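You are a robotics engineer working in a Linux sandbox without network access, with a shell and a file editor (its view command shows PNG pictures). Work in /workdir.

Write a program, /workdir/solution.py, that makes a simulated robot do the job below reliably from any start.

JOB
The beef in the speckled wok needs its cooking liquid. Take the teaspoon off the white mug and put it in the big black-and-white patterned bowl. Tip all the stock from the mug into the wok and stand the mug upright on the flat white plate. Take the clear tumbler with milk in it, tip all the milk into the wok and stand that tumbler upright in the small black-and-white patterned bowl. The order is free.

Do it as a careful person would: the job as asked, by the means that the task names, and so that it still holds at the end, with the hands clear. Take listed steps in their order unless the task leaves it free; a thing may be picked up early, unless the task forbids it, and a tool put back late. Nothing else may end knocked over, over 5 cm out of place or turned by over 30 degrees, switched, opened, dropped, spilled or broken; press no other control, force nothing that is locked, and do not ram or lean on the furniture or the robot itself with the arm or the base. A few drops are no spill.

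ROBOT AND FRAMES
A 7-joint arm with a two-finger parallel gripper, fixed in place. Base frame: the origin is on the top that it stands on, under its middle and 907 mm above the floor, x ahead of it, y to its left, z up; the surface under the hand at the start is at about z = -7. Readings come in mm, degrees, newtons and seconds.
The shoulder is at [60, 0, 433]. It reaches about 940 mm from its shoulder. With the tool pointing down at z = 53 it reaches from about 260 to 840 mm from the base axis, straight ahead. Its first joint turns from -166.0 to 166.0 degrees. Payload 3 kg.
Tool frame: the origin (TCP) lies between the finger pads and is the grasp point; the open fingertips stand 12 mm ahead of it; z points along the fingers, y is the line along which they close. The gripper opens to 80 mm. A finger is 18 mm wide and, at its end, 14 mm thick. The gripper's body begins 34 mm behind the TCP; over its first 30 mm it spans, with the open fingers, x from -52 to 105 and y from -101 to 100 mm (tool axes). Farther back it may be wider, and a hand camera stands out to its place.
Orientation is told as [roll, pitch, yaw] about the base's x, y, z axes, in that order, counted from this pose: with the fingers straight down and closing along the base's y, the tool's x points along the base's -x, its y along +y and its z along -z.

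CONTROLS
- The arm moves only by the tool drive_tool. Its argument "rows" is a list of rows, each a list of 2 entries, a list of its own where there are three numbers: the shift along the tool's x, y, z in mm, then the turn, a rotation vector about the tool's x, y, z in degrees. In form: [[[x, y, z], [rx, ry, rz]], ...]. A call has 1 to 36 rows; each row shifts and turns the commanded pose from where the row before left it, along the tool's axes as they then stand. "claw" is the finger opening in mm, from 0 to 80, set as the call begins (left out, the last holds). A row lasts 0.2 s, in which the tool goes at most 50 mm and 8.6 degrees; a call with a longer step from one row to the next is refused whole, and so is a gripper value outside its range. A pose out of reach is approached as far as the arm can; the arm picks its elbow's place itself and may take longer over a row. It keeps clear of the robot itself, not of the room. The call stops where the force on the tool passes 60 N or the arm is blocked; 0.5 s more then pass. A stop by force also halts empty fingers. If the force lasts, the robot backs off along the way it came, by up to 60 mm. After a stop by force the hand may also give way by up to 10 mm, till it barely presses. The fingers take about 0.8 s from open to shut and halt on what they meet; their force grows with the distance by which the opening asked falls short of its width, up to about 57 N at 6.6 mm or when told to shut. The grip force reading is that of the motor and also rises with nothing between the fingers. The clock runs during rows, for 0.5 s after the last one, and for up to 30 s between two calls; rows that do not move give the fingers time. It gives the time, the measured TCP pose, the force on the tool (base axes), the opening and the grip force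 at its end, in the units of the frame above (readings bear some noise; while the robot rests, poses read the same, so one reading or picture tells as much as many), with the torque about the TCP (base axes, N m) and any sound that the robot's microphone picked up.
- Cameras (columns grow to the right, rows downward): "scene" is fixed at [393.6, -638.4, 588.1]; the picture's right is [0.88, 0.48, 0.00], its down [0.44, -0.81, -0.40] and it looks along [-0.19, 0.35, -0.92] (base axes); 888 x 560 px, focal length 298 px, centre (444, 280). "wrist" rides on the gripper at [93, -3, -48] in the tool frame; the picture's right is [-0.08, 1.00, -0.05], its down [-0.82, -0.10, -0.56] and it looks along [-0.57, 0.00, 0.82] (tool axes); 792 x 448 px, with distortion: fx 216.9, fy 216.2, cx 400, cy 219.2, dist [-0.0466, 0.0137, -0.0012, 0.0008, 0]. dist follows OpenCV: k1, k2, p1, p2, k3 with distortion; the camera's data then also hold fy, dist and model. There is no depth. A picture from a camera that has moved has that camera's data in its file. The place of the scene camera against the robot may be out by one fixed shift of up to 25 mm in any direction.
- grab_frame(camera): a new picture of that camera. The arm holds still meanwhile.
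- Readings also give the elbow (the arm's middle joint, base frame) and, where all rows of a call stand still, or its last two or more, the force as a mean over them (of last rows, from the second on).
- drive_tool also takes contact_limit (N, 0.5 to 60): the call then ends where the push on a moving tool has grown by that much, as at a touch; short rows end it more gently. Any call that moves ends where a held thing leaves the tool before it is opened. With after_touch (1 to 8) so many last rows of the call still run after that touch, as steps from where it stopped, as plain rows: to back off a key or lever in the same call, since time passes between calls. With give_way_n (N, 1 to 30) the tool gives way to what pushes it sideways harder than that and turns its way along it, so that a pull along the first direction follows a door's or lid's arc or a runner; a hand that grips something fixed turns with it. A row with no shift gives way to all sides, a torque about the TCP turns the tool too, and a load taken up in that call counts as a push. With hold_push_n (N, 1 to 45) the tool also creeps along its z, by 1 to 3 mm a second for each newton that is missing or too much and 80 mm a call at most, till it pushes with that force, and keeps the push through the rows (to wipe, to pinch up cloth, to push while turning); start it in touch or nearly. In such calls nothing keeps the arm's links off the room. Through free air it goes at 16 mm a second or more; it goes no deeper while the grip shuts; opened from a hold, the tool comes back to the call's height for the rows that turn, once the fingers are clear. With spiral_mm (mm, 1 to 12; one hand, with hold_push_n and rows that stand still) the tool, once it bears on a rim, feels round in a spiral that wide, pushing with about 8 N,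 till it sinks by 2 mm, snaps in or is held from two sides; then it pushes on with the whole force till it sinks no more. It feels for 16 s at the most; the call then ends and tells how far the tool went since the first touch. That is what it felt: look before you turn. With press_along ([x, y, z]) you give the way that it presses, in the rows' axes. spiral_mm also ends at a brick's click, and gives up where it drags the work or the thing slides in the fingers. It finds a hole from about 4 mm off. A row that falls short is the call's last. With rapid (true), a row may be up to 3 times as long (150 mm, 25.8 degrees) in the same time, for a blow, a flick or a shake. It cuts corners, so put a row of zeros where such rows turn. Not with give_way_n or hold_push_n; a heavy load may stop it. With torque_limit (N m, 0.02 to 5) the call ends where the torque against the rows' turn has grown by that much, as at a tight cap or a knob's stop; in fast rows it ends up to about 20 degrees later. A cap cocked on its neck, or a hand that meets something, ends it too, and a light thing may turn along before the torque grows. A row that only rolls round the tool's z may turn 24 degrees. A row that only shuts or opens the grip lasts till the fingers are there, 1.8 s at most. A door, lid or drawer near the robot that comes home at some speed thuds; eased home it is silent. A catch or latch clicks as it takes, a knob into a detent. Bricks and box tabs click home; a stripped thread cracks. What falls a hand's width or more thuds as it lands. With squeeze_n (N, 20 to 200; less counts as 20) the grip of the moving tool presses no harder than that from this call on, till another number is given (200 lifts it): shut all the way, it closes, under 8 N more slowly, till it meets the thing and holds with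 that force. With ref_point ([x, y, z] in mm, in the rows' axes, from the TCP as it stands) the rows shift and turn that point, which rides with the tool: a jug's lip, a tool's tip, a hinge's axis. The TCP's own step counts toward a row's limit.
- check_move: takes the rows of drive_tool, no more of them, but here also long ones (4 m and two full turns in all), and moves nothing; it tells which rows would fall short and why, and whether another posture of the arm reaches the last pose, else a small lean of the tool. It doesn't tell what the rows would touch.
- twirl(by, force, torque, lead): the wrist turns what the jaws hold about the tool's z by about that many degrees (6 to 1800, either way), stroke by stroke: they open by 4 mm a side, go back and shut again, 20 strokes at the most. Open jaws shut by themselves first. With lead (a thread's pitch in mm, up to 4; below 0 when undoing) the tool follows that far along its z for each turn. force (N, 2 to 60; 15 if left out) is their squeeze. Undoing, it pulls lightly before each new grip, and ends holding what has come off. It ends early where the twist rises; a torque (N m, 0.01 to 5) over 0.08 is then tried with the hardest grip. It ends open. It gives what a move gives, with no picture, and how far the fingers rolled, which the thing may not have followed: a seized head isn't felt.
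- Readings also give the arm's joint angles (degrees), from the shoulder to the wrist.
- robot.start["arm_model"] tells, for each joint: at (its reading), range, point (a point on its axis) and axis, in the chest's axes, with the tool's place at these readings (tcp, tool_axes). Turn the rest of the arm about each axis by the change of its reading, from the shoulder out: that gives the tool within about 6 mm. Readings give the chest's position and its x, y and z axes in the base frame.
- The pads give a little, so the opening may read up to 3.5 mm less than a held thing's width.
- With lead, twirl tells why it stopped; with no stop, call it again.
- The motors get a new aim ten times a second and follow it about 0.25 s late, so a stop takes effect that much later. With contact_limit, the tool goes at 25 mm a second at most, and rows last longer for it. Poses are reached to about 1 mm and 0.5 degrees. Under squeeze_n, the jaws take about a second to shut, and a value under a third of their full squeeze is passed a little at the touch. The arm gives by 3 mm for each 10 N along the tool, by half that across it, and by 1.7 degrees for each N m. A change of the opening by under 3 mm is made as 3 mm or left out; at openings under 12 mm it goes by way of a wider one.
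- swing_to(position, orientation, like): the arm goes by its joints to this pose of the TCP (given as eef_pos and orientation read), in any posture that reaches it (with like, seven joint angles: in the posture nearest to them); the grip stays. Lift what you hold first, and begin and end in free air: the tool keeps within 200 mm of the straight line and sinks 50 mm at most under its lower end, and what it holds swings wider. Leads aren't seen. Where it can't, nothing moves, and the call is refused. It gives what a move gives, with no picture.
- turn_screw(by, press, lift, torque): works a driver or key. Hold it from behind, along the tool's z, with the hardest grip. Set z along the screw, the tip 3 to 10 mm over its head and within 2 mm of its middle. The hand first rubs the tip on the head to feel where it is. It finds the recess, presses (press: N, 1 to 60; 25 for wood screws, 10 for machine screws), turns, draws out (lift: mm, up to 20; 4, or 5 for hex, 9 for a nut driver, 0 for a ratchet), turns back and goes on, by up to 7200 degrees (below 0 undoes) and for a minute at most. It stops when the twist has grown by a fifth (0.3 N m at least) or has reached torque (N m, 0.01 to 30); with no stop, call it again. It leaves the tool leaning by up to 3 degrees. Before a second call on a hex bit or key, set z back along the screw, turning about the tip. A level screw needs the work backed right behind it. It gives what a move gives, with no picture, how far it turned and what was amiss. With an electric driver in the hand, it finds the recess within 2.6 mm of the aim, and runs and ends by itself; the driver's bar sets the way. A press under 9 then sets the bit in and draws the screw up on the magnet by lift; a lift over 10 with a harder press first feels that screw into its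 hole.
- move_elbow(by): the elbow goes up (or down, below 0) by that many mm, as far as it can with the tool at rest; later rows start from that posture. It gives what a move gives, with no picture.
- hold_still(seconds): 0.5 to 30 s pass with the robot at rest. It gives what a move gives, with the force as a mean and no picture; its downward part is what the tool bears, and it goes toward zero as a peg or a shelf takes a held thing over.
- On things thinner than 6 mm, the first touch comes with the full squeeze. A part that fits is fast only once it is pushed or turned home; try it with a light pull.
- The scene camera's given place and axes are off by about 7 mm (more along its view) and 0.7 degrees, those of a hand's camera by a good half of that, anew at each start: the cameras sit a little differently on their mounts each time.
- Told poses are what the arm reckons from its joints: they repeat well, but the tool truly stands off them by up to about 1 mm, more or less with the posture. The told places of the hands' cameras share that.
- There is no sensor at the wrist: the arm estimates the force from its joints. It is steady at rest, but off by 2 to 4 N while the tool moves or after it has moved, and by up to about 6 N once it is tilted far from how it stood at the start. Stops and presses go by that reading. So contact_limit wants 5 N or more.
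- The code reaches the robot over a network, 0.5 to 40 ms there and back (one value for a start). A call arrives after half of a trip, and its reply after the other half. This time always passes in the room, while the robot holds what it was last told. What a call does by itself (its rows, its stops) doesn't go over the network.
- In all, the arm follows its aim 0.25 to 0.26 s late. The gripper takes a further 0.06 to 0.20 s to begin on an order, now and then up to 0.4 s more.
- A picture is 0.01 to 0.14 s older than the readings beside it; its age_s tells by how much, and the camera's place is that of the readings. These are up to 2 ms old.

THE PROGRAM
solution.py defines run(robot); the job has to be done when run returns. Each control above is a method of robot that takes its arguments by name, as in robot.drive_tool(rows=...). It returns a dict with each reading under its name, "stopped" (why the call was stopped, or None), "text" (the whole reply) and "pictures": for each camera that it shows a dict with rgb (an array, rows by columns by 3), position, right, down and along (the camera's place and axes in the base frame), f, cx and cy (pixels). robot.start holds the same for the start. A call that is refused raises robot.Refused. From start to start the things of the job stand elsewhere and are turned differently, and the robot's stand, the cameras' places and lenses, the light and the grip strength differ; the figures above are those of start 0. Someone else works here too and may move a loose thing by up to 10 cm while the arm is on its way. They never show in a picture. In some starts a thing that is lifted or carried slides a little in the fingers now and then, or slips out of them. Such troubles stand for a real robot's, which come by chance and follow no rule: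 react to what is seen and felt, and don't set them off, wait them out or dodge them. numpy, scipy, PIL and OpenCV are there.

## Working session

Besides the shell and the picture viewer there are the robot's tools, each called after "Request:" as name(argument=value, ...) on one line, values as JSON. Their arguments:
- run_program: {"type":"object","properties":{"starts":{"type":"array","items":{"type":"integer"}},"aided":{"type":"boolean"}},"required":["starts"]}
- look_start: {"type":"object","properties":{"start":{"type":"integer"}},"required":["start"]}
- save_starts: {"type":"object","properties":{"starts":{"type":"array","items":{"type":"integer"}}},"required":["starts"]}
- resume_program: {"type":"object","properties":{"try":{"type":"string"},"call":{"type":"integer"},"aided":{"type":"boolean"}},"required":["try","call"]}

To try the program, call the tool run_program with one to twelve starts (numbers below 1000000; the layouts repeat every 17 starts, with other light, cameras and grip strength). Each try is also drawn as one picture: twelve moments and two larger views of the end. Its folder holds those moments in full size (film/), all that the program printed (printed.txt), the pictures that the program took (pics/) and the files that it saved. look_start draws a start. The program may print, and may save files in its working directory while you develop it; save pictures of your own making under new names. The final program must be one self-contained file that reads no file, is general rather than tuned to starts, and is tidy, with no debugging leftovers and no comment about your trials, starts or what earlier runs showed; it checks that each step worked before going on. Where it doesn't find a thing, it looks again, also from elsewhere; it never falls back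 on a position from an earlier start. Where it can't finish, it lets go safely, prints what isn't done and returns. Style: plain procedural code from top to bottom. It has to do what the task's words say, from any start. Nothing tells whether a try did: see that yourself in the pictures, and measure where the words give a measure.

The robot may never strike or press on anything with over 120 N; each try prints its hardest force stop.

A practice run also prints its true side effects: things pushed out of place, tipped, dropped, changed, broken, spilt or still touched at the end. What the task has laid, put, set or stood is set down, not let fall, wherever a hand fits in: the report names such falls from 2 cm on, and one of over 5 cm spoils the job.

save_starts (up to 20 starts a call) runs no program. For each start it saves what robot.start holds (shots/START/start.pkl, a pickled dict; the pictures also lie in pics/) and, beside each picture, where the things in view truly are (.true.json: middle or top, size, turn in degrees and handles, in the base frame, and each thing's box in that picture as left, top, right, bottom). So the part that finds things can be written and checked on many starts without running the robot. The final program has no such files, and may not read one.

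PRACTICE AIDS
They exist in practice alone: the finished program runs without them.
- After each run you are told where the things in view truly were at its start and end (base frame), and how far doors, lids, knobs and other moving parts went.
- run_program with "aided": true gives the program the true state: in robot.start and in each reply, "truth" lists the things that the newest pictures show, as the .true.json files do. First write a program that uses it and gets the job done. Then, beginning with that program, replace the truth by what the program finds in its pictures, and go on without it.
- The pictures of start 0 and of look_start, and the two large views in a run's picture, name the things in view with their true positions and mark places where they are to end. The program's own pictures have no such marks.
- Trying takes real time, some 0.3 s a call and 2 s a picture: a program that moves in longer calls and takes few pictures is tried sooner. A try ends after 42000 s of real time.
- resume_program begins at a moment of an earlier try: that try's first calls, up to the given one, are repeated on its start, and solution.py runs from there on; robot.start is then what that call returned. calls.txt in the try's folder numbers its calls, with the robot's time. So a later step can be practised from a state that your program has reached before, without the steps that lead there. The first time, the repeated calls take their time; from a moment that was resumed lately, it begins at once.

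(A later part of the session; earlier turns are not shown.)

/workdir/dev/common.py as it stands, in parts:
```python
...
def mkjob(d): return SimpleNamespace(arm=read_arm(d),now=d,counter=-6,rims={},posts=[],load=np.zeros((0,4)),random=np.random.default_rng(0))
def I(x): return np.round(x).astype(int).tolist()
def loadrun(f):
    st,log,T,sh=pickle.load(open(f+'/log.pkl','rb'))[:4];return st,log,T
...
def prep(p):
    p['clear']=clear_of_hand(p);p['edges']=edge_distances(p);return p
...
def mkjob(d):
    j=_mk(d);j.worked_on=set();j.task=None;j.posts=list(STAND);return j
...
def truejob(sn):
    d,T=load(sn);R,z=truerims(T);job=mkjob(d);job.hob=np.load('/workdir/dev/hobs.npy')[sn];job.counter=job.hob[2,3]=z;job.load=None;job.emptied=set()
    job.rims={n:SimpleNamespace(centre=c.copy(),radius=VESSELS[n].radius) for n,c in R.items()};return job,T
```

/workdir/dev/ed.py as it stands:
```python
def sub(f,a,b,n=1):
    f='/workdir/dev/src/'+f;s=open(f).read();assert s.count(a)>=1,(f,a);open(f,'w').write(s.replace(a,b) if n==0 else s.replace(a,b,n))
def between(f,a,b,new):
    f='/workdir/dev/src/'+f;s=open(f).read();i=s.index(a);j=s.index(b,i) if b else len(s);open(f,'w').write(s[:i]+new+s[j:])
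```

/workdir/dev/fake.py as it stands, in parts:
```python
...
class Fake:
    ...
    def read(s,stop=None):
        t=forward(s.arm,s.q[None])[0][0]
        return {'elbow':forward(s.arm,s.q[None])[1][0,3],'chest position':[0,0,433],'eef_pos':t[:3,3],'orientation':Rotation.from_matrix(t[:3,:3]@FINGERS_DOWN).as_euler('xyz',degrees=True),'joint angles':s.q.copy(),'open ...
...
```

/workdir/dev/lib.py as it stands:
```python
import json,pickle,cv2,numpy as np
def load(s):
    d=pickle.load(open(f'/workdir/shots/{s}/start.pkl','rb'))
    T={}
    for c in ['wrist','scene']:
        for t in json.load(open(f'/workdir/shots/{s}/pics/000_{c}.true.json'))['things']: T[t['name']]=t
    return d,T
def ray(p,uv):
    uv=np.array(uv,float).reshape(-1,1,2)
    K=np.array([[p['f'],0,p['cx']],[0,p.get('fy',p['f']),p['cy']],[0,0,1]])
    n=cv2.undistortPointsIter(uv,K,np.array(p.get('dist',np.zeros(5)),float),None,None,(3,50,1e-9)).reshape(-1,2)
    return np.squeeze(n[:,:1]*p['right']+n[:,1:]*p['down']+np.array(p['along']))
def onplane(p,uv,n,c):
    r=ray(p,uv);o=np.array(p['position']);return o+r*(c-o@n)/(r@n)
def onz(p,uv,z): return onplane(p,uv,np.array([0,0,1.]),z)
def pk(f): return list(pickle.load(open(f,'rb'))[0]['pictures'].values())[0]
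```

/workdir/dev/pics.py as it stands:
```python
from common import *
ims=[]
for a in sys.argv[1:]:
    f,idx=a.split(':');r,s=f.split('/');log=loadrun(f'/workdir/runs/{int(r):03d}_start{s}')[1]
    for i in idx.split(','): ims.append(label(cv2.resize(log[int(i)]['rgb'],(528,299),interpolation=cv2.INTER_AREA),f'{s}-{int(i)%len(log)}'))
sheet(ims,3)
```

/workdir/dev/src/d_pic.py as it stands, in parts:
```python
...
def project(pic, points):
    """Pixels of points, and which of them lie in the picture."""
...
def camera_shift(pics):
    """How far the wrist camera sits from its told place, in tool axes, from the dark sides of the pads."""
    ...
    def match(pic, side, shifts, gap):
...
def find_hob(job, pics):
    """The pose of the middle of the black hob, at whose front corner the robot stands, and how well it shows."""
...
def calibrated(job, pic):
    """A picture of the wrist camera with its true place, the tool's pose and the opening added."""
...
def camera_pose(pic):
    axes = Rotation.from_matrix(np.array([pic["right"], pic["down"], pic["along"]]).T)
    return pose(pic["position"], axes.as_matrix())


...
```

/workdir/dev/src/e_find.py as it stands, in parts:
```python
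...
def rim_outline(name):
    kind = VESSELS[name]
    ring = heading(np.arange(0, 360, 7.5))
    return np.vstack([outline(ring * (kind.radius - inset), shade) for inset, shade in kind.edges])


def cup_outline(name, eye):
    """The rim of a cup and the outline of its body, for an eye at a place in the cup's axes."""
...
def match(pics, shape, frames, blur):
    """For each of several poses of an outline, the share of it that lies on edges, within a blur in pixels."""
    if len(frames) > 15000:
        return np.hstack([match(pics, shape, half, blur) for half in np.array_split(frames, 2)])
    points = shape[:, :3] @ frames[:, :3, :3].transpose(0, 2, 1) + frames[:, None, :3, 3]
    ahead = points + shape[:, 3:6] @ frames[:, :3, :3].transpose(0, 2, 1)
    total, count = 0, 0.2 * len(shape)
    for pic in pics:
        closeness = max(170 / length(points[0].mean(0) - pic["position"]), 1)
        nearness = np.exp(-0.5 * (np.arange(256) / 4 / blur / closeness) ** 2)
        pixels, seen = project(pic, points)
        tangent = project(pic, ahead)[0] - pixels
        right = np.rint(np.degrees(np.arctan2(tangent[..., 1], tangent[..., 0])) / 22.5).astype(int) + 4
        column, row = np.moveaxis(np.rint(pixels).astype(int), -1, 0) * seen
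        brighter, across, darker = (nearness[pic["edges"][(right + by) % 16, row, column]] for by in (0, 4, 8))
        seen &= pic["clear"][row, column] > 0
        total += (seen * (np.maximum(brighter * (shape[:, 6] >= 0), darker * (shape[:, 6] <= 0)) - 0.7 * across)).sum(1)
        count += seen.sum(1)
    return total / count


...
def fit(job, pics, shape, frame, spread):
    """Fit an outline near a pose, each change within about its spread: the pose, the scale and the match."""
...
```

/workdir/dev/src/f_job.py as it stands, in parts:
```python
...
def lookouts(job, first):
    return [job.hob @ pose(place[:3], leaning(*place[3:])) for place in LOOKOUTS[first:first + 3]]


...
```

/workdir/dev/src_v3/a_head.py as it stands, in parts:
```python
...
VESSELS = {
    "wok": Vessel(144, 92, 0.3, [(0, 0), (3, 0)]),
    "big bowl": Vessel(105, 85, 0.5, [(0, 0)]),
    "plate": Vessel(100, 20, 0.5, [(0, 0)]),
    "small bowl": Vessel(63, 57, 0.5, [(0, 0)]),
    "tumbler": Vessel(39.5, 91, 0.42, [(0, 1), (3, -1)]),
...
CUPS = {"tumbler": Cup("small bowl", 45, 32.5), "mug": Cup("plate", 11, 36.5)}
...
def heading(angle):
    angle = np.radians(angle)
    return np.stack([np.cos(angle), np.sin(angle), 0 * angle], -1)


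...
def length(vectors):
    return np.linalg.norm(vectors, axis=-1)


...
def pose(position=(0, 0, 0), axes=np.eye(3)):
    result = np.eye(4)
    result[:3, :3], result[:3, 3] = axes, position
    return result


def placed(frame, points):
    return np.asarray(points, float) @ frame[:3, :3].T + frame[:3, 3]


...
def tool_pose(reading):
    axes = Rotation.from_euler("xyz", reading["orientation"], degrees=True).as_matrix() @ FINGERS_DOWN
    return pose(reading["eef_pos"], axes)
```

Request:
save_starts(starts=[1080,1081,1082,1083,1084,1085,1086,1087,1088,1089,1090,1091,1092,1093,1094,1095,1096,1097,1098,1099])

```text
shots/1080: start.pkl, pics/000_scene.true.json, pics/000_wrist.true.json
shots/1081: start.pkl, pics/000_scene.true.json, pics/000_wrist.true.json
shots/1082: start.pkl, pics/000_scene.true.json, pics/000_wrist.true.json
shots/1083: start.pkl, pics/000_scene.true.json, pics/000_wrist.true.json
shots/1084: start.pkl, pics/000_scene.true.json, pics/000_wrist.true.json
shots/1085: start.pkl, pics/000_scene.true.json, pics/000_wrist.true.json
shots/1086: start.pkl, pics/000_scene.true.json, pics/000_wrist.true.json
shots/1087: start.pkl, pics/000_scene.true.json, pics/000_wrist.true.json
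shots/1088: start.pkl, pics/000_scene.true.json, pics/000_wrist.true.json
shots/1089: start.pkl, pics/000_scene.true.json, pics/000_wrist.true.json
shots/1090: start.pkl, pics/000_scene.true.json, pics/000_wrist.true.json
shots/1091: start.pkl, pics/000_scene.true.json, pics/000_wrist.true.json
shots/1092: start.pkl, pics/000_scene.true.json, pics/000_wrist.true.json
shots/1093: start.pkl, pics/000_scene.true.json, pics/000_wrist.true.json
shots/1094: start.pkl, pics/000_scene.true.json, pics/000_wrist.true.json
shots/1095: start.pkl, pics/000_scene.true.json, pics/000_wrist.true.json
shots/1096: start.pkl, pics/000_scene.true.json, pics/000_wrist.true.json
shots/1097: start.pkl, pics/000_scene.true.json, pics/000_wrist.true.json
shots/1098: start.pkl, pics/000_scene.true.json, pics/000_wrist.true.json
shots/1099: start.pkl, pics/000_scene.true.json, pics/000_wrist.true.json
```

```bash
cd /workdir/dev; cat > t1.py <<'E'
from common import *
np.set_printoptions(precision=3)
rows=[]
for s in range(1000,1100):
    d,T=load(s);p=d['pictures']['wrist'];q=d['pictures']['scene']
    C=np.linalg.inv(tool_pose(d)) @ camera_pose(p)
    rows.append((p['f'],s,s%17,p['rgb'].shape[:2],q['f'],q['rgb'].shape[:2],I(C[:3,3]),C[:3,2],np.array(p['dist'][:2])))
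rows.sort(key=lambda x:-x[0])
for r in rows[:10]+rows[-3:]: print(*r)
print(sorted(round(r[4]) for r in rows)[-10:])
E
python t1.py
```

```text
394.0 1069 15 (448, 792) 430.9 (560, 888) [90, -4, -49] [-0.489 -0.015  0.872] [-0.116  0.004]
391.1 1064 10 (448, 792) 443.9 (560, 888) [90, -1, -47] [-0.629  0.039  0.776] [-0.105  0.003]
337.6 1020 0 (448, 792) 390.0 (560, 888) [86, 5, -52] [-0.616  0.064  0.785] [-0.075 -0.001]
335.8 1088 0 (448, 792) 356.2 (560, 888) [84, 6, -47] [-0.594 -0.058  0.802] [-0.068 -0.002]
329.3 1004 1 (448, 792) 343.5 (560, 888) [87, 1, -46] [-0.618 -0.028  0.786] [-0.07 -0.  ]
319.9 1022 2 (448, 792) 297.6 (560, 888) [87, -2, -52] [-0.504 -0.021  0.864] [-0.099  0.009]
313.8 1045 8 (448, 792) 413.2 (560, 888) [94, 6, -51] [-0.6    0.029  0.8  ] [-0.074  0.003]
301.6 1041 4 (448, 792) 297.6 (560, 888) [84, -5, -47] [-0.561 -0.034  0.827] [-0.121  0.019]
301.6 1068 14 (448, 792) 439.6 (560, 888) [86, 1, -47] [-0.547  0.047  0.836] [-0.119  0.018]
301.2 1087 16 (448, 792) 342.7 (560, 888) [93, -4, -48] [-0.561  0.016  0.827] [-0.114  0.017]
216.0 1012 9 (448, 792) 297.6 (560, 888) [87, 4, -49] [-0.512  0.052  0.857] [-0.051  0.009]
212.6 1097 9 (448, 792) 297.6 (560, 888) [91, -3, -50] [-0.601  0.053  0.798] [-0.072  0.018]
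207.4 1047 10 (448, 792) 333.7 (560, 888) [87, -1, -50] [-0.515 -0.033  0.857] [-0.054  0.014]
[444, 445, 447, 449, 451, 456, 458, 459, 460, 461]
```

```bash
cd /workdir/dev; cat > t1.py <<'E'
from common import *
from multiprocessing import Pool
def one(s):
    d,T=load(s);job=mkjob(d);job.camera_shift=np.zeros(3);pics=d['pictures']
    job.camera = np.linalg.inv(tool_pose(d)) @ camera_pose(pics["wrist"])
    job.camera_shift, sc = camera_shift([calibrated(job, pics["wrist"])])
    hob,hs=find_hob(job,[calibrated(job, pics["wrist"]), pics["scene"]])
    w=None
    if 'speckled wok' in T:
        w=np.array(T['speckled wok']['centre'])-90.5*heading(T['speckled wok']['yaw']);w=placed(np.linalg.inv(hob),w)[:2]
    return s,pics['wrist']['f'],job.camera_shift,sc,hs,w,hob
with Pool(2) as p: R=p.map(one,range(1000,1100))
pickle.dump(R,open('cal1000.pkl','wb'))
np.set_printoptions(precision=1)
for r in sorted(R,key=lambda r:r[3])[:6]: print(*r[:6])
print()
for r in sorted(R,key=lambda r:-np.abs(r[2]).max())[:4]: print(*r[:6])
print()
for r in sorted(R,key=lambda r:r[4])[:4]: print(*r[:6])
for k in range(17): print(k,[I(r[5]) for r in R if r[0]%17==k and r[5] is not None])
E
python t1.py
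```

```text
1069 394.0 [-4.5 -1.7  6.5] 2.2223317816853525 0.3863255767326355 [159.2 -42.6]
1081 234.7 [-1.   0.2 -3.3] 2.6525894490070643 0.526286008644104 [171.6 -60.3]
1048 226.8 [ 5.1 -2.8 -6. ] 2.7909533988684414 0.5236001882629394 [149.9 -59. ]
1050 245.5 [-2.7 -2.7 -2.7] 2.8206131611019374 0.23223737233638764 [158.2 -39.7]
1097 212.6 [-1.   1.3  0.8] 2.9029810974374413 0.5266930566635132 [169.2 -29.2]
1020 337.6 [ 0.7 -0.3  3.3] 3.0285392455756663 0.2948391507816315 [165.6 -46.5]

1053 251.7 [-9.2 -2.  11.3] 3.27627940159291 0.22173393124103546 [137.3 -58.3]
1087 301.2 [-5.3 -2.2 10.8] 3.687830865941942 0.191787985332489 [134.9 -60.3]
1033 232.9 [-6.1 -3.5 10.3] 3.6557614095509052 0.48432930078125 [166.1 -50.4]
1049 261.4 [ 0.7 -0.7 -9.5] 3.2806166991591454 0.3533768470268249 [154.2 -53.6]

1019 221.2 [ 1.9  0.5 -2.2] 3.403874345868826 0.11627849241924286 [102.4 -56.1]
1016 222.3 [-0.2 -0.5  7.5] 3.386743657849729 0.18060107711791992 [144.2 -18.2]
1087 301.2 [-5.3 -2.2 10.8] 3.687830865941942 0.191787985332489 [134.9 -60.3]
1053 251.7 [-9.2 -2.  11.3] 3.27627940159291 0.22173393124103546 [137.3 -58.3]
0 [[160, -53], [166, -47], [172, -47], [154, -53], [146, -49], [142, -53]]
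1 [[176, -50], [170, -56], [188, -50], [172, -41], [182, -50], [182, -50]]
2 [[184, -51], [217, -40], [215, -42], [199, -46], [204, -46], [190, -51]]
3 [[162, -43], [150, -32], [156, -43], [150, -38], [146, -47], [158, -42]]
4 [[201, -47], [177, -47], [166, -45], [183, -47], [177, -47], [147, -47]]
5 [[156, -40], [144, -40], [126, -34], [142, -36], [132, -40], [142, -48]]
6 [[135, -49], [139, -51], [147, -43], [133, -45], [144, -47], [134, -43]]
7 [[180, -43], [205, -41], [186, -43], [193, -41], [205, -47], [186, -43]]
8 [[139, -46], [142, -43], [127, -40], [132, -41], [140, -33], [134, -33]]
9 [[185, -33], [192, -32], [223, -41], [211, -35], [191, -47], [169, -29]]
10 [[166, -60], [172, -60], [176, -63], [174, -54], [172, -60], [172, -66]]
11 [[155, -48], [163, -52], [150, -59], [149, -48], [133, -46], [151, -64]]
12 [[158, -44], [184, -48], [154, -54], [164, -50], [172, -48]]
13 [[144, -18], [166, -50], [158, -40], [186, -54], [194, -46]]
14 [[179, -61], [163, -56], [161, -67], [114, -59], [164, -16], [176, -58]]
15 [[157, -44], [163, -38], [163, -39], [163, -50], [159, -43], [164, -40]]
16 [[146, -62], [102, -56], [140, -62], [137, -58], [153, -60], [135, -60]]
```

Request:
run_program(starts=[59,1069,1064,1088,1022], aided=true)

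```text
start 59: the program ran to its end; ended at 143 s after 85 calls; force stops 0; side effects: none; picture: runs/033_start59/film.png
truly, at the start (base frame, mm): teaspoon middle [732.0, -311.0, 93.0], turned -168.0 degrees; serving bowl middle [904.0, 43.0, 35.0], turned -82.0 degrees; mug middle [715.0, -315.0, 40.0], turned -168.0 degrees; speckled wok middle [415.0, -336.0, 50.0], turned 122.0 degrees; side plate middle [837.0, -177.0, 2.0], turned -163.0 degrees; tumbler middle [679.0, -162.0, 38.0], turned 173.0 degrees; cereal bowl middle [473.0, 34.0, 21.0], turned 171.0 degrees; minus key middle [310.0, -218.0, -3.0], slid to -0.0 (shut 0.0, open 2.0); left zone key middle [405.0, -219.0, -3.0], slid to -0.0 (shut 0.0, open 2.0); shallot slice middle [374.0, -355.0, 23.0], turned -135.0 degrees; garlic slice middle [412.0, -352.0, 25.0], turned -127.0 degrees; beef chunk middle [393.0, -348.0, 19.0], turned 170.0 degrees; plus key middle [260.0, -217.0, -3.0], slid to -0.0 (shut 0.0, open 2.0); beef chunk middle [439.0, -336.0, 16.0], turned -176.0 degrees; beef chunk middle [382.0, -367.0, 19.0], turned -155.0 degrees; shallot slice middle [398.0, -379.0, 25.0], turned -129.0 degrees
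truly, at the end (base frame, mm): teaspoon middle [889.0, 32.0, 20.0], turned -139.0 degrees; serving bowl middle [904.0, 43.0, 35.0], turned -82.0 degrees; mug middle [820.0, -183.0, 46.0], turned -163.0 degrees; speckled wok middle [415.0, -336.0, 50.0], turned 122.0 degrees; side plate middle [837.0, -177.0, 2.0], turned -163.0 degrees; tumbler middle [475.0, 34.0, 51.0], turned 161.0 degrees; cereal bowl middle [475.0, 34.0, 21.0], turned 171.0 degrees; left zone key middle [405.0, -219.0, -3.0], slid to -0.0 (shut 0.0, open 2.0); top hob unit pan drawer middle [444.0, -78.0, -130.0], slid to 0.0 (shut 0.0, open 475.0); minus key middle [310.0, -218.0, -3.0], slid to -0.0 (shut 0.0, open 2.0); plus key middle [260.0, -217.0, -3.0], slid to -0.0 (shut 0.0, open 2.0); beef chunk middle [453.0, -349.0, 17.0], turned -98.0 degrees; beef chunk middle [473.0, -353.0, 17.0], turned -136.0 degrees
truly, parts that move: minus key slides from 0 (shut) to 2 (open) mm: -0 at the start, -0 to -0 on the way, -0 at the end; left zone key slides from 0 (shut) to 2 (open) mm: -0 at the start, -0 to -0 on the way, -0 at the end; plus key slides from 0 (shut) to 2 (open) mm: -0 at the start, -0 to -0 on the way, -0 at the end; top hob unit pan drawer slides from 0 (shut) to 475 (open) mm: 0 at the start, 0 to 0 on the way, 0 at the end; top left unit drawer slides from 0 (shut) to 475 (open) mm: 0 at the start, 0 to 0 on the way, 0 at the end; second left unit drawer slides from 0 (shut) to 475 (open) mm: 0 at the start, 0 to 0 on the way, 0 at the end; right zone key slides from 0 (shut) to 2 (open) mm: -0 at the start, -0 to -0 on the way, -0 at the end

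start 1069: the program ran to its end; ended at 135 s after 85 calls; force stops 0; side effects: none; picture: runs/033_start1069/film.png
truly, at the start (base frame, mm): teaspoon middle [685.0, -423.0, 98.0], turned 174.0 degrees; serving bowl middle [913.0, -70.0, 40.0], turned 156.0 degrees; mug middle [667.0, -421.0, 45.0], turned 174.0 degrees; speckled wok middle [409.0, -404.0, 55.0], turned 118.0 degrees; side plate middle [841.0, -301.0, 7.0], turned 179.0 degrees; tumbler middle [644.0, -265.0, 43.0], turned 160.0 degrees; cereal bowl middle [673.0, 2.0, 26.0], turned -139.0 degrees
truly, at the end (base frame, mm): teaspoon middle [900.0, -57.0, 25.0], turned 137.0 degrees; serving bowl middle [913.0, -70.0, 40.0], turned 156.0 degrees; mug middle [823.0, -307.0, 51.0], turned -166.0 degrees; speckled wok middle [409.0, -404.0, 55.0], turned 118.0 degrees; side plate middle [841.0, -301.0, 7.0], turned 179.0 degrees; tumbler middle [673.0, 1.0, 56.0], turned -147.0 degrees; cereal bowl middle [673.0, 1.0, 26.0], turned -139.0 degrees; left zone key middle [382.0, -280.0, 2.0], slid to -0.0 (shut 0.0, open 2.0); top hob unit pan drawer middle [433.0, -143.0, -125.0], slid to 0.0 (shut 0.0, open 475.0); minus key middle [288.0, -271.0, 2.0], slid to -0.0 (shut 0.0, open 2.0)
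truly, parts that move: top hob unit pan drawer slides from 0 (shut) to 475 (open) mm: 0 at the start, 0 to 0 on the way, 0 at the end; left zone key slides from 0 (shut) to 2 (open) mm: -0 at the start, -0 to -0 on the way, -0 at the end; minus key slides from 0 (shut) to 2 (open) mm: -0 at the start, -0 to -0 on the way, -0 at the end; top left unit drawer slides from 0 (shut) to 475 (open) mm: 0 at the start, 0 to 0 on the way, 0 at the end

start 1064: the program ran to its end; ended at 140 s after 87 calls; force stops 0; side effects: none; picture: runs/033_start1064/film.png
truly, at the start (base frame, mm): teaspoon middle [767.0, 213.0, 94.0], turned -149.0 degrees; serving bowl middle [676.0, 638.0, 35.0], turned -149.0 degrees; mug middle [752.0, 203.0, 40.0], turned -148.0 degrees; speckled wok middle [590.0, 5.0, 51.0], turned 176.0 degrees; side plate middle [764.0, 428.0, 3.0], turned -135.0 degrees; tumbler middle [634.0, 308.0, 39.0], turned -148.0 degrees; cereal bowl middle [510.0, 525.0, 22.0], turned -72.0 degrees; left zone key middle [467.0, 89.0, -2.0], slid to -0.0 (shut 0.0, open 2.0); minus key middle [395.0, 26.0, -2.0], slid to -0.0 (shut 0.0, open 2.0); plus key middle [358.0, -6.0, -2.0], slid to -0.0 (shut 0.0, open 2.0)
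truly, at the end (base frame, mm): teaspoon middle [659.0, 631.0, 21.0], turned -154.0 degrees; serving bowl middle [676.0, 638.0, 35.0], turned -149.0 degrees; mug middle [751.0, 413.0, 46.0], turned -127.0 degrees; speckled wok middle [590.0, 5.0, 51.0], turned 176.0 degrees; side plate middle [764.0, 428.0, 3.0], turned -135.0 degrees; tumbler middle [508.0, 524.0, 51.0], turned -163.0 degrees; cereal bowl middle [508.0, 524.0, 22.0], turned -72.0 degrees; sweet soy bottle middle [900.0, 279.0, 84.0], turned -165.0 degrees; measuring jug middle [931.0, 559.0, 65.0], turned 121.0 degrees; beef chunk middle [723.0, 85.0, 27.0], turned 130.0 degrees; lid middle [928.0, 155.0, 260.0], turned -116.0 degrees
truly, parts that move: left zone key slides from 0 (shut) to 2 (open) mm: -0 at the start, -0 to -0 on the way, -0 at the end; minus key slides from 0 (shut) to 2 (open) mm: -0 at the start, -0 to -0 on the way, -0 at the end; plus key slides from 0 (shut) to 2 (open) mm: -0 at the start, -0 to -0 on the way, -0 at the end; top hob unit pan drawer slides from 0 (shut) to 475 (open) mm: 0 at the start, 0 to 0 on the way, 0 at the end; top left unit drawer slides from 0 (shut) to 475 (open) mm: 0 at the start, 0 to 0 on the way, 0 at the end

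start 1088: the program ran to its end; ended at 125 s after 83 calls; force stops 0; side effects: none; picture: runs/033_start1088/film.png
truly, at the start (base frame, mm): teaspoon middle [276.0, -766.0, 94.0], turned 115.0 degrees; serving bowl middle [655.0, -615.0, 35.0], turned 143.0 degrees; mug middle [268.0, -750.0, 40.0], turned 115.0 degrees; speckled wok middle [33.0, -566.0, 51.0], turned 72.0 degrees; side plate middle [460.0, -744.0, 3.0], turned 126.0 degrees; tumbler middle [344.0, -621.0, 39.0], turned 131.0 degrees; cereal bowl middle [389.0, -397.0, 22.0], turned 136.0 degrees; minus key middle [36.0, -396.0, -2.0], slid to -0.0 (shut 0.0, open 2.0); left zone key middle [104.0, -463.0, -2.0], slid to -0.0 (shut 0.0, open 2.0); plus key middle [1.0, -360.0, -2.0], slid to -0.0 (shut 0.0, open 2.0); shallot slice middle [-8.0, -547.0, 23.0], turned 174.0 degrees; beef chunk middle [9.0, -558.0, 19.0], turned 120.0 degrees; garlic slice middle [18.0, -575.0, 25.0], turned -178.0 degrees; beef chunk middle [-12.0, -561.0, 20.0], turned 155.0 degrees; beef chunk middle [-32.0, -557.0, 20.0], turned 56.0 degrees; shallot slice middle [-12.0, -581.0, 25.0], turned -180.0 degrees
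truly, at the end (base frame, mm): teaspoon middle [653.0, -596.0, 21.0], turned 93.0 degrees; serving bowl middle [655.0, -615.0, 35.0], turned 143.0 degrees; mug middle [441.0, -741.0, 46.0], turned 173.0 degrees; speckled wok middle [33.0, -566.0, 51.0], turned 72.0 degrees; side plate middle [460.0, -744.0, 3.0], turned 126.0 degrees; tumbler middle [389.0, -396.0, 51.0], turned 99.0 degrees; cereal bowl middle [389.0, -396.0, 22.0], turned 136.0 degrees; lid middle [309.0, -886.0, 171.0], turned 137.0 degrees; sweet soy bottle middle [309.0, -886.0, 84.0], turned 137.0 degrees; measuring jug middle [629.0, -904.0, 65.0], turned -9.0 degrees; beef chunk middle [101.0, -683.0, 25.0], turned 47.0 degrees
truly, parts that move: minus key slides from 0 (shut) to 2 (open) mm: -0 at the start, -0 to -0 on the way, -0 at the end; left zone key slides from 0 (shut) to 2 (open) mm: -0 at the start, -0 to -0 on the way, -0 at the end; plus key slides from 0 (shut) to 2 (open) mm: -0 at the start, -0 to -0 on the way, -0 at the end

start 1022: the program ran to its end; ended at 146 s after 86 calls; force stops 0; side effects: none; picture: runs/033_start1022/film.png
truly, at the start (base frame, mm): teaspoon middle [365.0, -713.0, 94.0], turned 153.0 degrees; serving bowl middle [722.0, -552.0, 35.0], turned 134.0 degrees; mug middle [349.0, -705.0, 40.0], turned 153.0 degrees; speckled wok middle [99.0, -556.0, 51.0], turned 97.0 degrees; side plate middle [520.0, -672.0, 3.0], turned 153.0 degrees; tumbler middle [404.0, -546.0, 39.0], turned 147.0 degrees; cereal bowl middle [508.0, -316.0, 22.0], turned -165.0 degrees; left zone key middle [144.0, -425.0, -2.0], slid to -0.0 (shut 0.0, open 2.0); minus key middle [69.0, -366.0, -2.0], slid to -0.0 (shut 0.0, open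 2.0); garlic slice middle [89.0, -570.0, 25.0], turned -152.0 degrees; shallot slice middle [54.0, -556.0, 23.0], turned -160.0 degrees; beef chunk middle [73.0, -558.0, 19.0], turned 145.0 degrees; beef chunk middle [120.0, -566.0, 16.0], turned 159.0 degrees; shallot slice middle [65.0, -588.0, 25.0], turned -154.0 degrees; plus key middle [30.0, -335.0, -2.0], slid to -0.0 (shut 0.0, open 2.0); beef chunk middle [56.0, -570.0, 20.0], turned -180.0 degrees
truly, at the end (base frame, mm): teaspoon middle [704.0, -552.0, 21.0], turned 178.0 degrees; serving bowl middle [722.0, -552.0, 35.0], turned 134.0 degrees; mug middle [502.0, -668.0, 46.0], turned 166.0 degrees; speckled wok middle [99.0, -556.0, 51.0], turned 97.0 degrees; side plate middle [520.0, -672.0, 3.0], turned 153.0 degrees; tumbler middle [508.0, -314.0, 51.0], turned 120.0 degrees; cereal bowl middle [508.0, -314.0, 22.0], turned -164.0 degrees; left zone key middle [144.0, -425.0, -2.0], slid to -0.0 (shut 0.0, open 2.0); minus key middle [69.0, -366.0, -2.0], slid to -0.0 (shut 0.0, open 2.0); beef chunk middle [167.0, -586.0, 17.0], turned 147.0 degrees; beef chunk middle [210.0, -632.0, 25.0], turned 73.0 degrees; beef chunk middle [182.0, -618.0, 17.0], turned 141.0 degrees; beef chunk middle [144.0, -596.0, 17.0], turned -162.0 degrees; beef chunk middle [158.0, -612.0, 15.0], turned 145.0 degrees
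truly, parts that move: left zone key slides from 0 (shut) to 2 (open) mm: -0 at the start, -0 to -0 on the way, -0 at the end; minus key slides from 0 (shut) to 2 (open) mm: -0 at the start, -0 to -0 on the way, -0 at the end; plus key slides from 0 (shut) to 2 (open) mm: -0 at the start, -0 to -0 on the way, -0 at the end; right zone key slides from 0 (shut) to 2 (open) mm: -0 at the start, -0 to -0 on the way, -0 at the end
```

```bash
cd /workdir/dev; cat > mg.py <<'E'
import sys,glob,re
for r in sys.argv[1:]:
  for f in sorted(glob.glob('/workdir/runs/%03d_start*/trace.txt'%int(r))):
    L=open(f).read().split('\n');m={};tr=[];e=[]
    for l in L:
        l=l.strip()
        k=re.match(r'rim (.*?) (\d+) .* (\S+)$',l)
        if k: m.setdefault(k[1].split()[0][:4],[]).append(k[3].replace('0.','')+('' if k[2]=='0' else 's' if k[2]=='480' else 'w'))
        k=re.match(r'(spoon|laid) .*?(\S+)$',l)
        if k: m.setdefault(k[1],[]).append(k[2].replace('0.',''))
        k=re.match(r'in hand (\S+)',l)
        if k: m.setdefault('hand',[]).append(float(k[1]))
        if 'TROUBLE' in l or 'REFUSED' in l: tr.append(l[:70])
        k=re.match(r'best .* ease (\S+)',l)
        if k: e.append(int(k[1]))
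    h=m.pop('hand',[0])
    print(f.split('/')[-2][9:],' '.join(k+':'+','.join(v) for k,v in m.items()),'hand',min(h),'ease',min(e),tr)
E
python mg.py 33; cat ../runs/033_*/printed.txt
```

```text
1022 wok:56s,55,51 big:77s,63 plat:78s,77,72,76 smal:75s,68,65,61 tumb:68s,65,52,69 mug:54s,53,52,50,58,48,55 spoon:68,66 laid:53 hand 0.52 ease -9 []
1064 wok:52s,45,49 big:69s,63 plat:83s,73,72,72 smal:69s,71,63,64 tumb:67s,60,49,63 mug:58s,57,60,58,65,50,59 spoon:56,54 laid:53 hand 0.48 ease 1 []
1069 wok:42s,36,39w,39,39w big:74s,68 plat:74s,57,57w,64,63 smal:71s,62,64,53 tumb:64s,54,42,62 mug:51s,39,45,49,50,31,49 spoon:60,57 laid:50 hand 0.34 ease -2 []
1088 wok:48s,49,51 big:73s,63 plat:74s,72,69,73 smal:76s,70,65,52 tumb:67s,62,48,66 mug:55s,50,55,61,59,47,60 spoon:66,64 laid:55 hand 0.51 ease 1 []
59 wok:41s,43,43 big:71s,66 plat:78s,73,74,74 smal:67s,70,64,57 tumb:65s,57,47,64 mug:56s,48,49,51,54,43,52 spoon:62,60 laid:57 hand 0.44 ease 1 []
```

View /workdir/runs/033_start59/film.png

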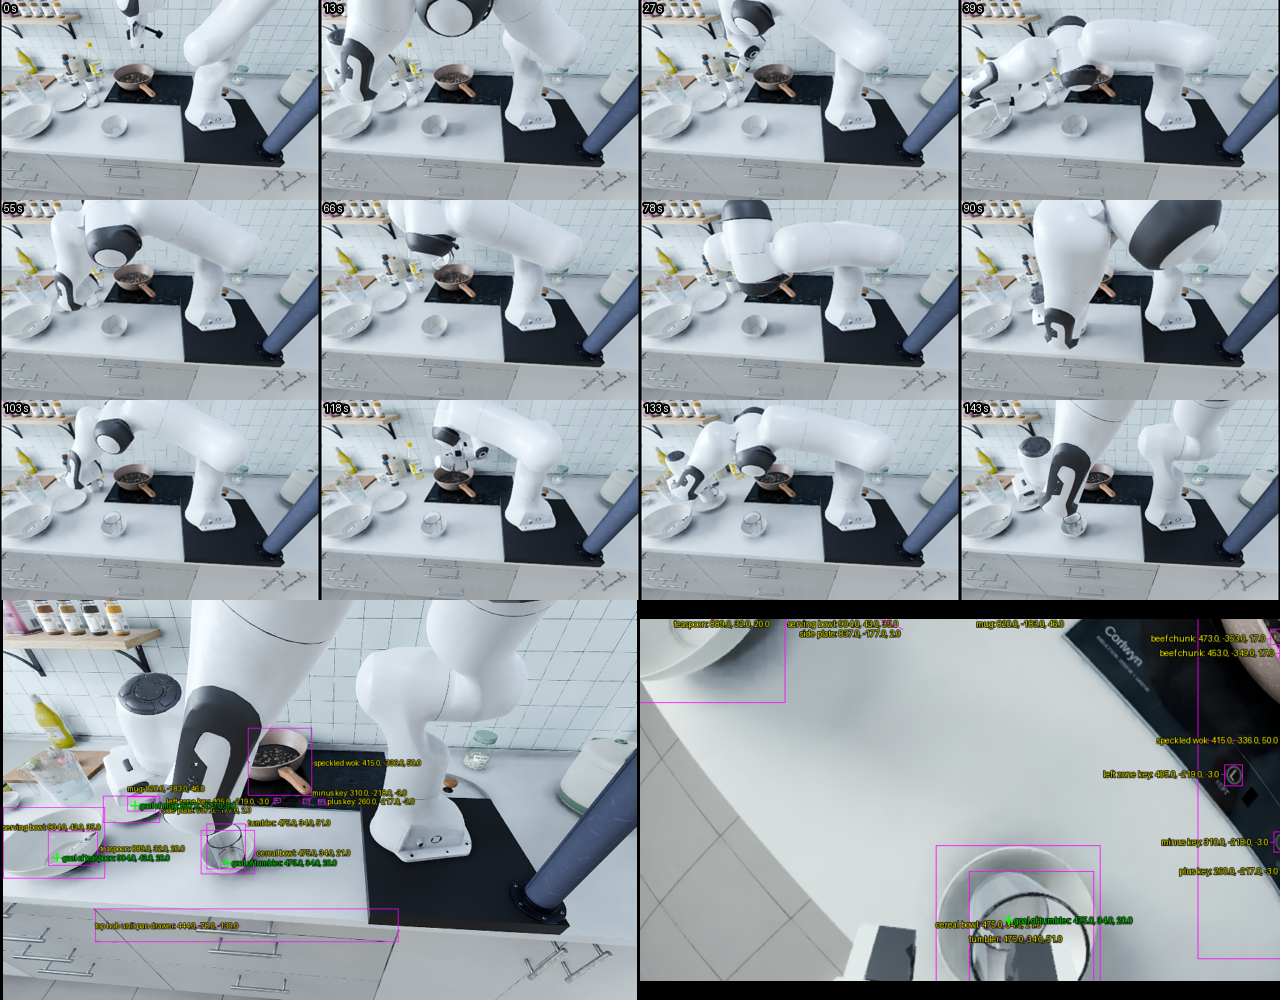

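```bash
cd /workdir/dev; grep -E "in hand|^pic|offset" ../runs/033_start1069/trace.txt | tr '\n' ' ' | sed 's/  */ /g'; python pics.py 33/1069:2,3,5,6,8,9,10,11,13,15,18,19,20,21,23
```

```text
pic 0 pic 1 pic 2 pic 3 pic 4 pic 5 pic 6 pic 7 pic 8 pic 9 pic 10 in hand 0.51 [ 2.1 -0.3 -0.7] [-0.4 -0.5] pic 11 in hand 0.51 [-0. 0.9 1.4] [1.3 0.6] pic 12 in hand 0.44 [0.2 0. 0.3] [-2.2 -0.1] pic 13 in hand 0.54 [-0.1 0.3 -0.1] [1.1 0.5] pic 14 in hand 0.58 [-0.8 -0.1 0.6] [-1.7 0.9] pic 15 in hand 0.48 [0.6 0.3 0. ] [ 0.2 -1.1] pic 16 offset [0.4 0.8 4.4] pic 17 pic 18 pic 19 in hand 0.52 [2. 1.5 2.1] [-0.1 -0.7] pic 20 in hand 0.51 [0.8 0.8 1.1] [-0.3 -0.1] pic 21 in hand 0.48 [0.2 0. 0.6] [-0.9 0.3] pic 22 in hand 0.52 [-0.2 0.1 -0.9] [ 0.4 -0.6] pic 23 in hand 0.34 [-0.2 -0.4 -1.1] [-0. 0.3] pic 24 in hand 0.50 [-0.4 0. 0.2] [0.3 0.1] pic 25 offset [-0.1 -1.4 1.1] 
```

View /workdir/dev/o.png

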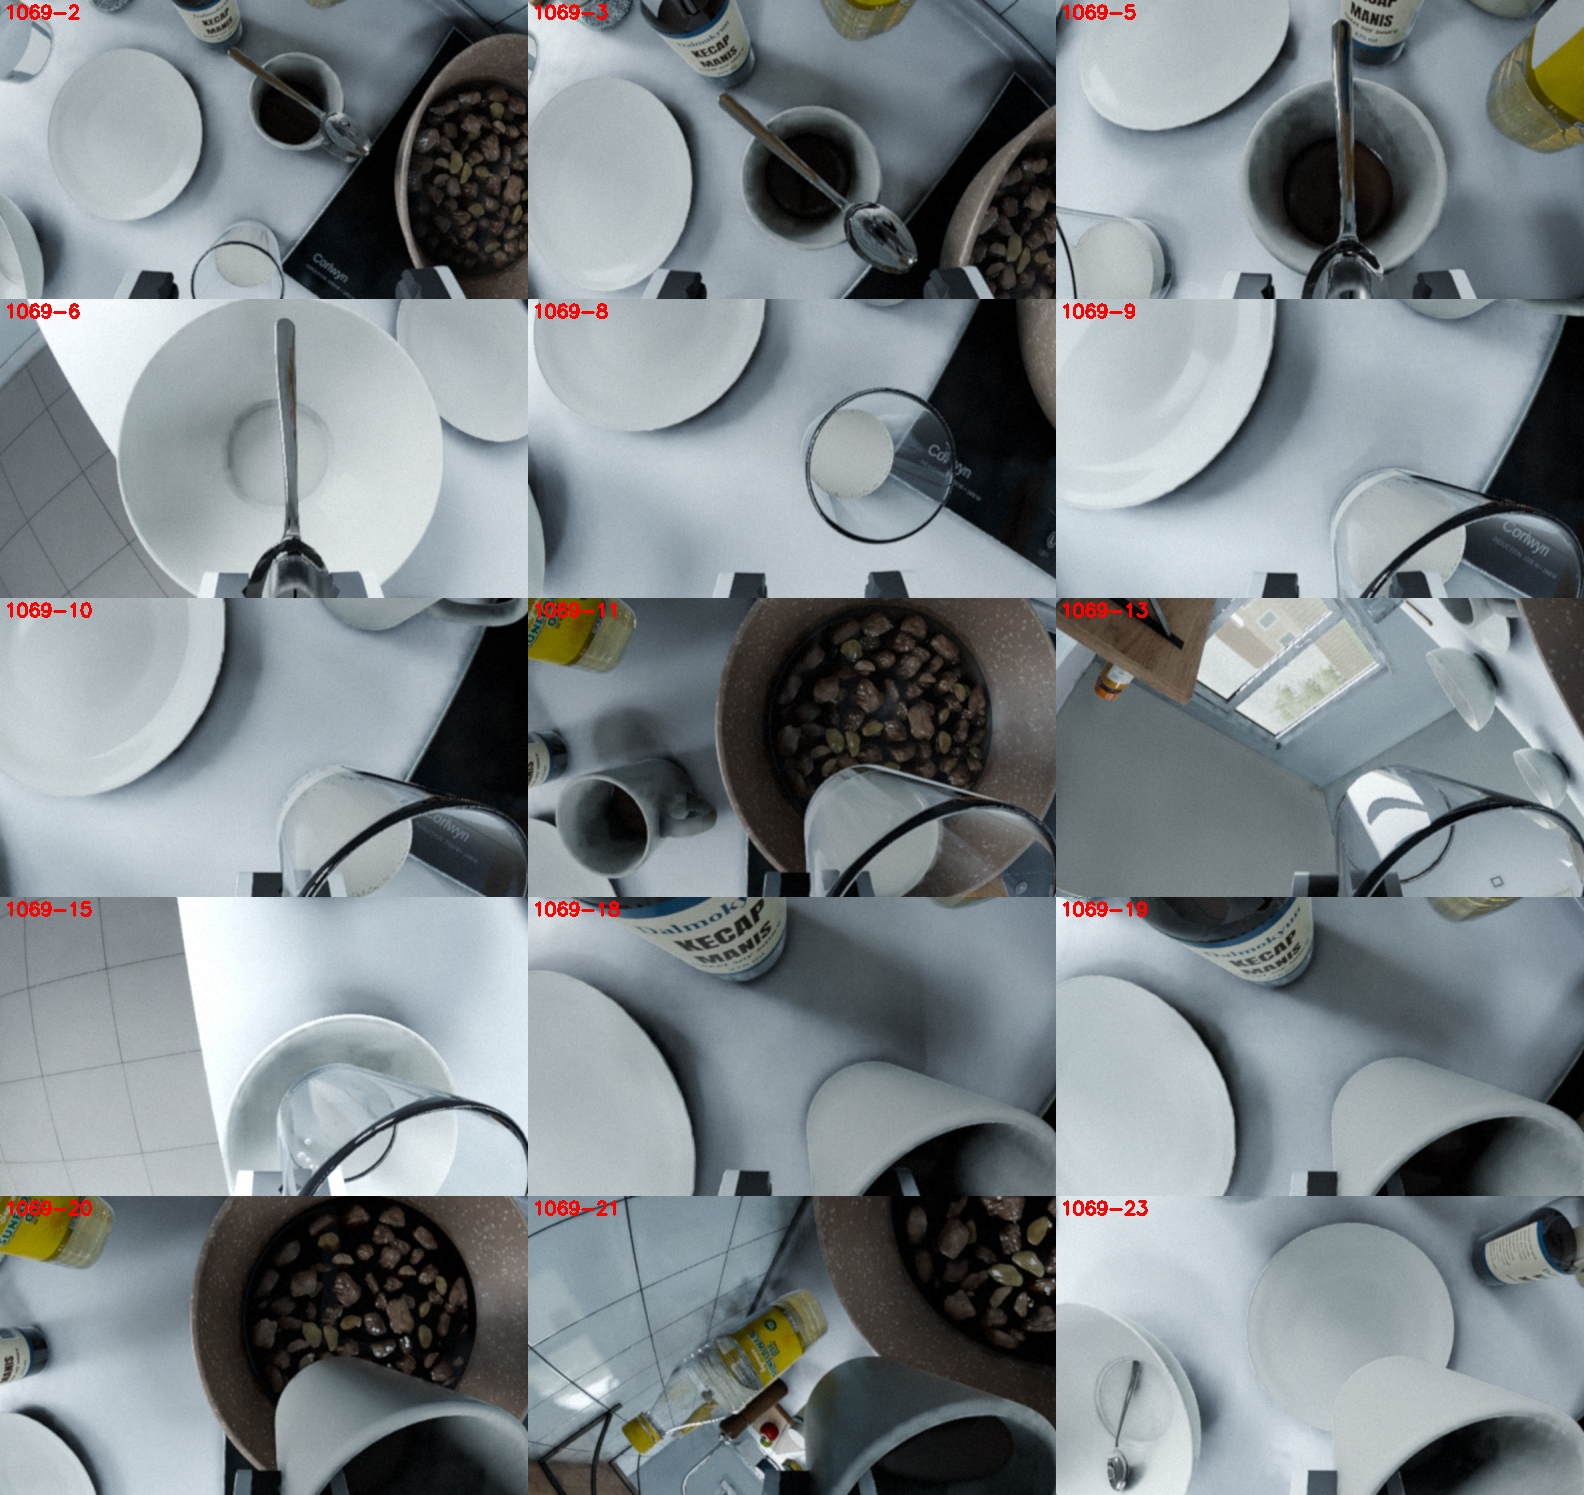

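```bash
cd /workdir/dev; python - <<'E'
from ed import *
sub('e_find.py','closeness = max(170 / length(points[0].mean(0) - pic["position"]), 1)','closeness = max(0.7 * pic["f"] / length(points[0].mean(0) - pic["position"]), 1)')
E
cat > t1.py <<'E'
from common import *
import re
out=[]
for f in sorted(glob.glob('/workdir/runs/02[0-7]_*')+glob.glob('/workdir/runs/033_*')):
    try: st,log,T=loadrun(f)
    except Exception: continue
    L=[l.strip() for l in open(f+'/trace.txt')];job=mkjob(st)
    for a,b in zip(L,L[1:]):
        k=re.match(r'rim (mug|tumbler|wok) 0 \[(.*)\] (\S+) (\S+)',b)
        if k and a.startswith('pic'):
            p=log[int(a.split()[1])]
            if abs(p['opening']-32)>1: continue
            p=prep(p);c=np.array(k[2].split(),float);n=k[1]
            r=fit(job,[p],rim_outline(n),pose(c),[5,5,0,0,0,0,3])
            sh=cup_outline(n,p['position']-c)
            q=fit(job,[p],sh,pose(c),[5,5,0,0,0,0,3])
            off=[fit(job,[p],s,pose(c+d),[2,2,0,0,0,0,3])[2] for s in (rim_outline(n),sh) for d in (heading(job.random.uniform(0,360))*25,)]
            out.append((n,f[-13:],float(k[4]),r[2],q[2],length(q[0][:3,3]-c),*off))
for n in CUPS:
    A=np.array([o[2:] for o in out if o[0]==n]);np.set_printoptions(precision=2)
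    print(n,len(A));print(np.percentile(A,[0,5,50,95,100],axis=0))
E
python t1.py; python mg.py 20 21 22 23 25 | grep -o "wok:[^ ]*" | tr ':,' '\n\n' | grep -v wok | sort | head -12 | tr '\n' ' '
```

```text
tumbler 44
[[ 0.42  0.48  0.53  0.01 -0.02 -0.  ]
 [ 0.47  0.51  0.55  0.05 -0.    0.04]
 [ 0.54  0.56  0.58  0.19  0.1   0.13]
 [ 0.6   0.6   0.62  0.7   0.17  0.19]
 [ 0.62  0.63  0.62  0.84  0.19  0.2 ]]
mug 51
[[ 0.31  0.35  0.47  0.03 -0.03 -0.01]
 [ 0.41  0.42  0.53  0.08  0.01  0.01]
 [ 0.47  0.48  0.58  0.61  0.08  0.11]
 [ 0.59  0.6   0.63  1.61  0.14  0.18]
 [ 0.67  0.69  0.7   2.52  0.16  0.19]]
40 41 41 44 44 44 45 45s 45s 46 46s 47 
```

```bash
cd /workdir/dev; cat > t1.py <<'E'
from common import *
np.set_printoptions(precision=2)
for cs in (59,1069,1064,0):
    d,_=load(cs);w=d['pictures']['wrist'];C=np.linalg.inv(tool_pose(d))@camera_pose(w)
    res={n:[] for n in VESSELS};where={n:[] for n in VESSELS}
    for s in range(80):
        try: job,T=truejob(s)
        except KeyError: continue
        for n,r in job.rims.items():
            row=[]
            for first in (0,3):
                tot=0
                for t in lookouts(job,first):
                    c=t@C;p=dict(w,position=c[:3,3],right=c[:3,0],down=c[:3,1],along=c[:3,2])
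                    tot+=project(p,r.centre+heading(np.arange(0,360,5))*r.radius)[1].mean()
                row.append(tot)
            res[n].append(row);where[n].append(placed(np.linalg.inv(job.hob),r.centre)[:2])
    print(cs,len(res['wok']),{n:(np.min(v,0),round(np.max(v,1).min(),2)) for n,v in res.items()})
print({n:(I(np.min(v,0)),I(np.max(v,0))) for n,v in where.items()})
E
python t1.py | sed 's/array//g;s/np.float64//g'
```

```text
59 80 {'wok': (([0.25, 0.29]), (0.29)), 'big bowl': (([0.58, 0.76]), (0.76)), 'plate': (([1.46, 1.53]), (1.53)), 'small bowl': (([0.4 , 0.35]), (0.4)), 'tumbler': (([1.61, 1.68]), (1.78)), 'mug': (([1.39, 1.76]), (1.76))}
1069 80 {'wok': (([0.33, 0.32]), (0.33)), 'big bowl': (([1.04, 1.14]), (1.15)), 'plate': (([1.74, 2.07]), (2.07)), 'small bowl': (([0.43, 0.44]), (0.44)), 'tumbler': (([1.83, 1.88]), (1.96)), 'mug': (([1.65, 2.  ]), (2.0))}
1064 80 {'wok': (([0.56, 0.79]), (0.79)), 'big bowl': (([0.43, 0.72]), (0.72)), 'plate': (([1.28, 1.44]), (1.44)), 'small bowl': (([0.76, 0.89]), (0.89)), 'tumbler': (([1.94, 2.  ]), (2.0)), 'mug': (([0.9 , 1.61]), (1.61))}
0 80 {'wok': (([1.4 , 1.64]), (1.64)), 'big bowl': (([2.31, 2.38]), (2.38)), 'plate': (([2.49, 2.51]), (2.51)), 'small bowl': (([1.35, 1.  ]), (1.35)), 'tumbler': (([2.83, 3.  ]), (3.0)), 'mug': (([2., 2.]), (2.0))}
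{'wok': ([80, -65], [218, -10]), 'big bowl': ([473, 368], [656, 467]), 'plate': ([480, 152], [571, 214]), 'small bowl': ([133, 385], [413, 495]), 'tumbler': ([324, 167], [407, 233]), 'mug': ([361, 8], [446, 74])}
```

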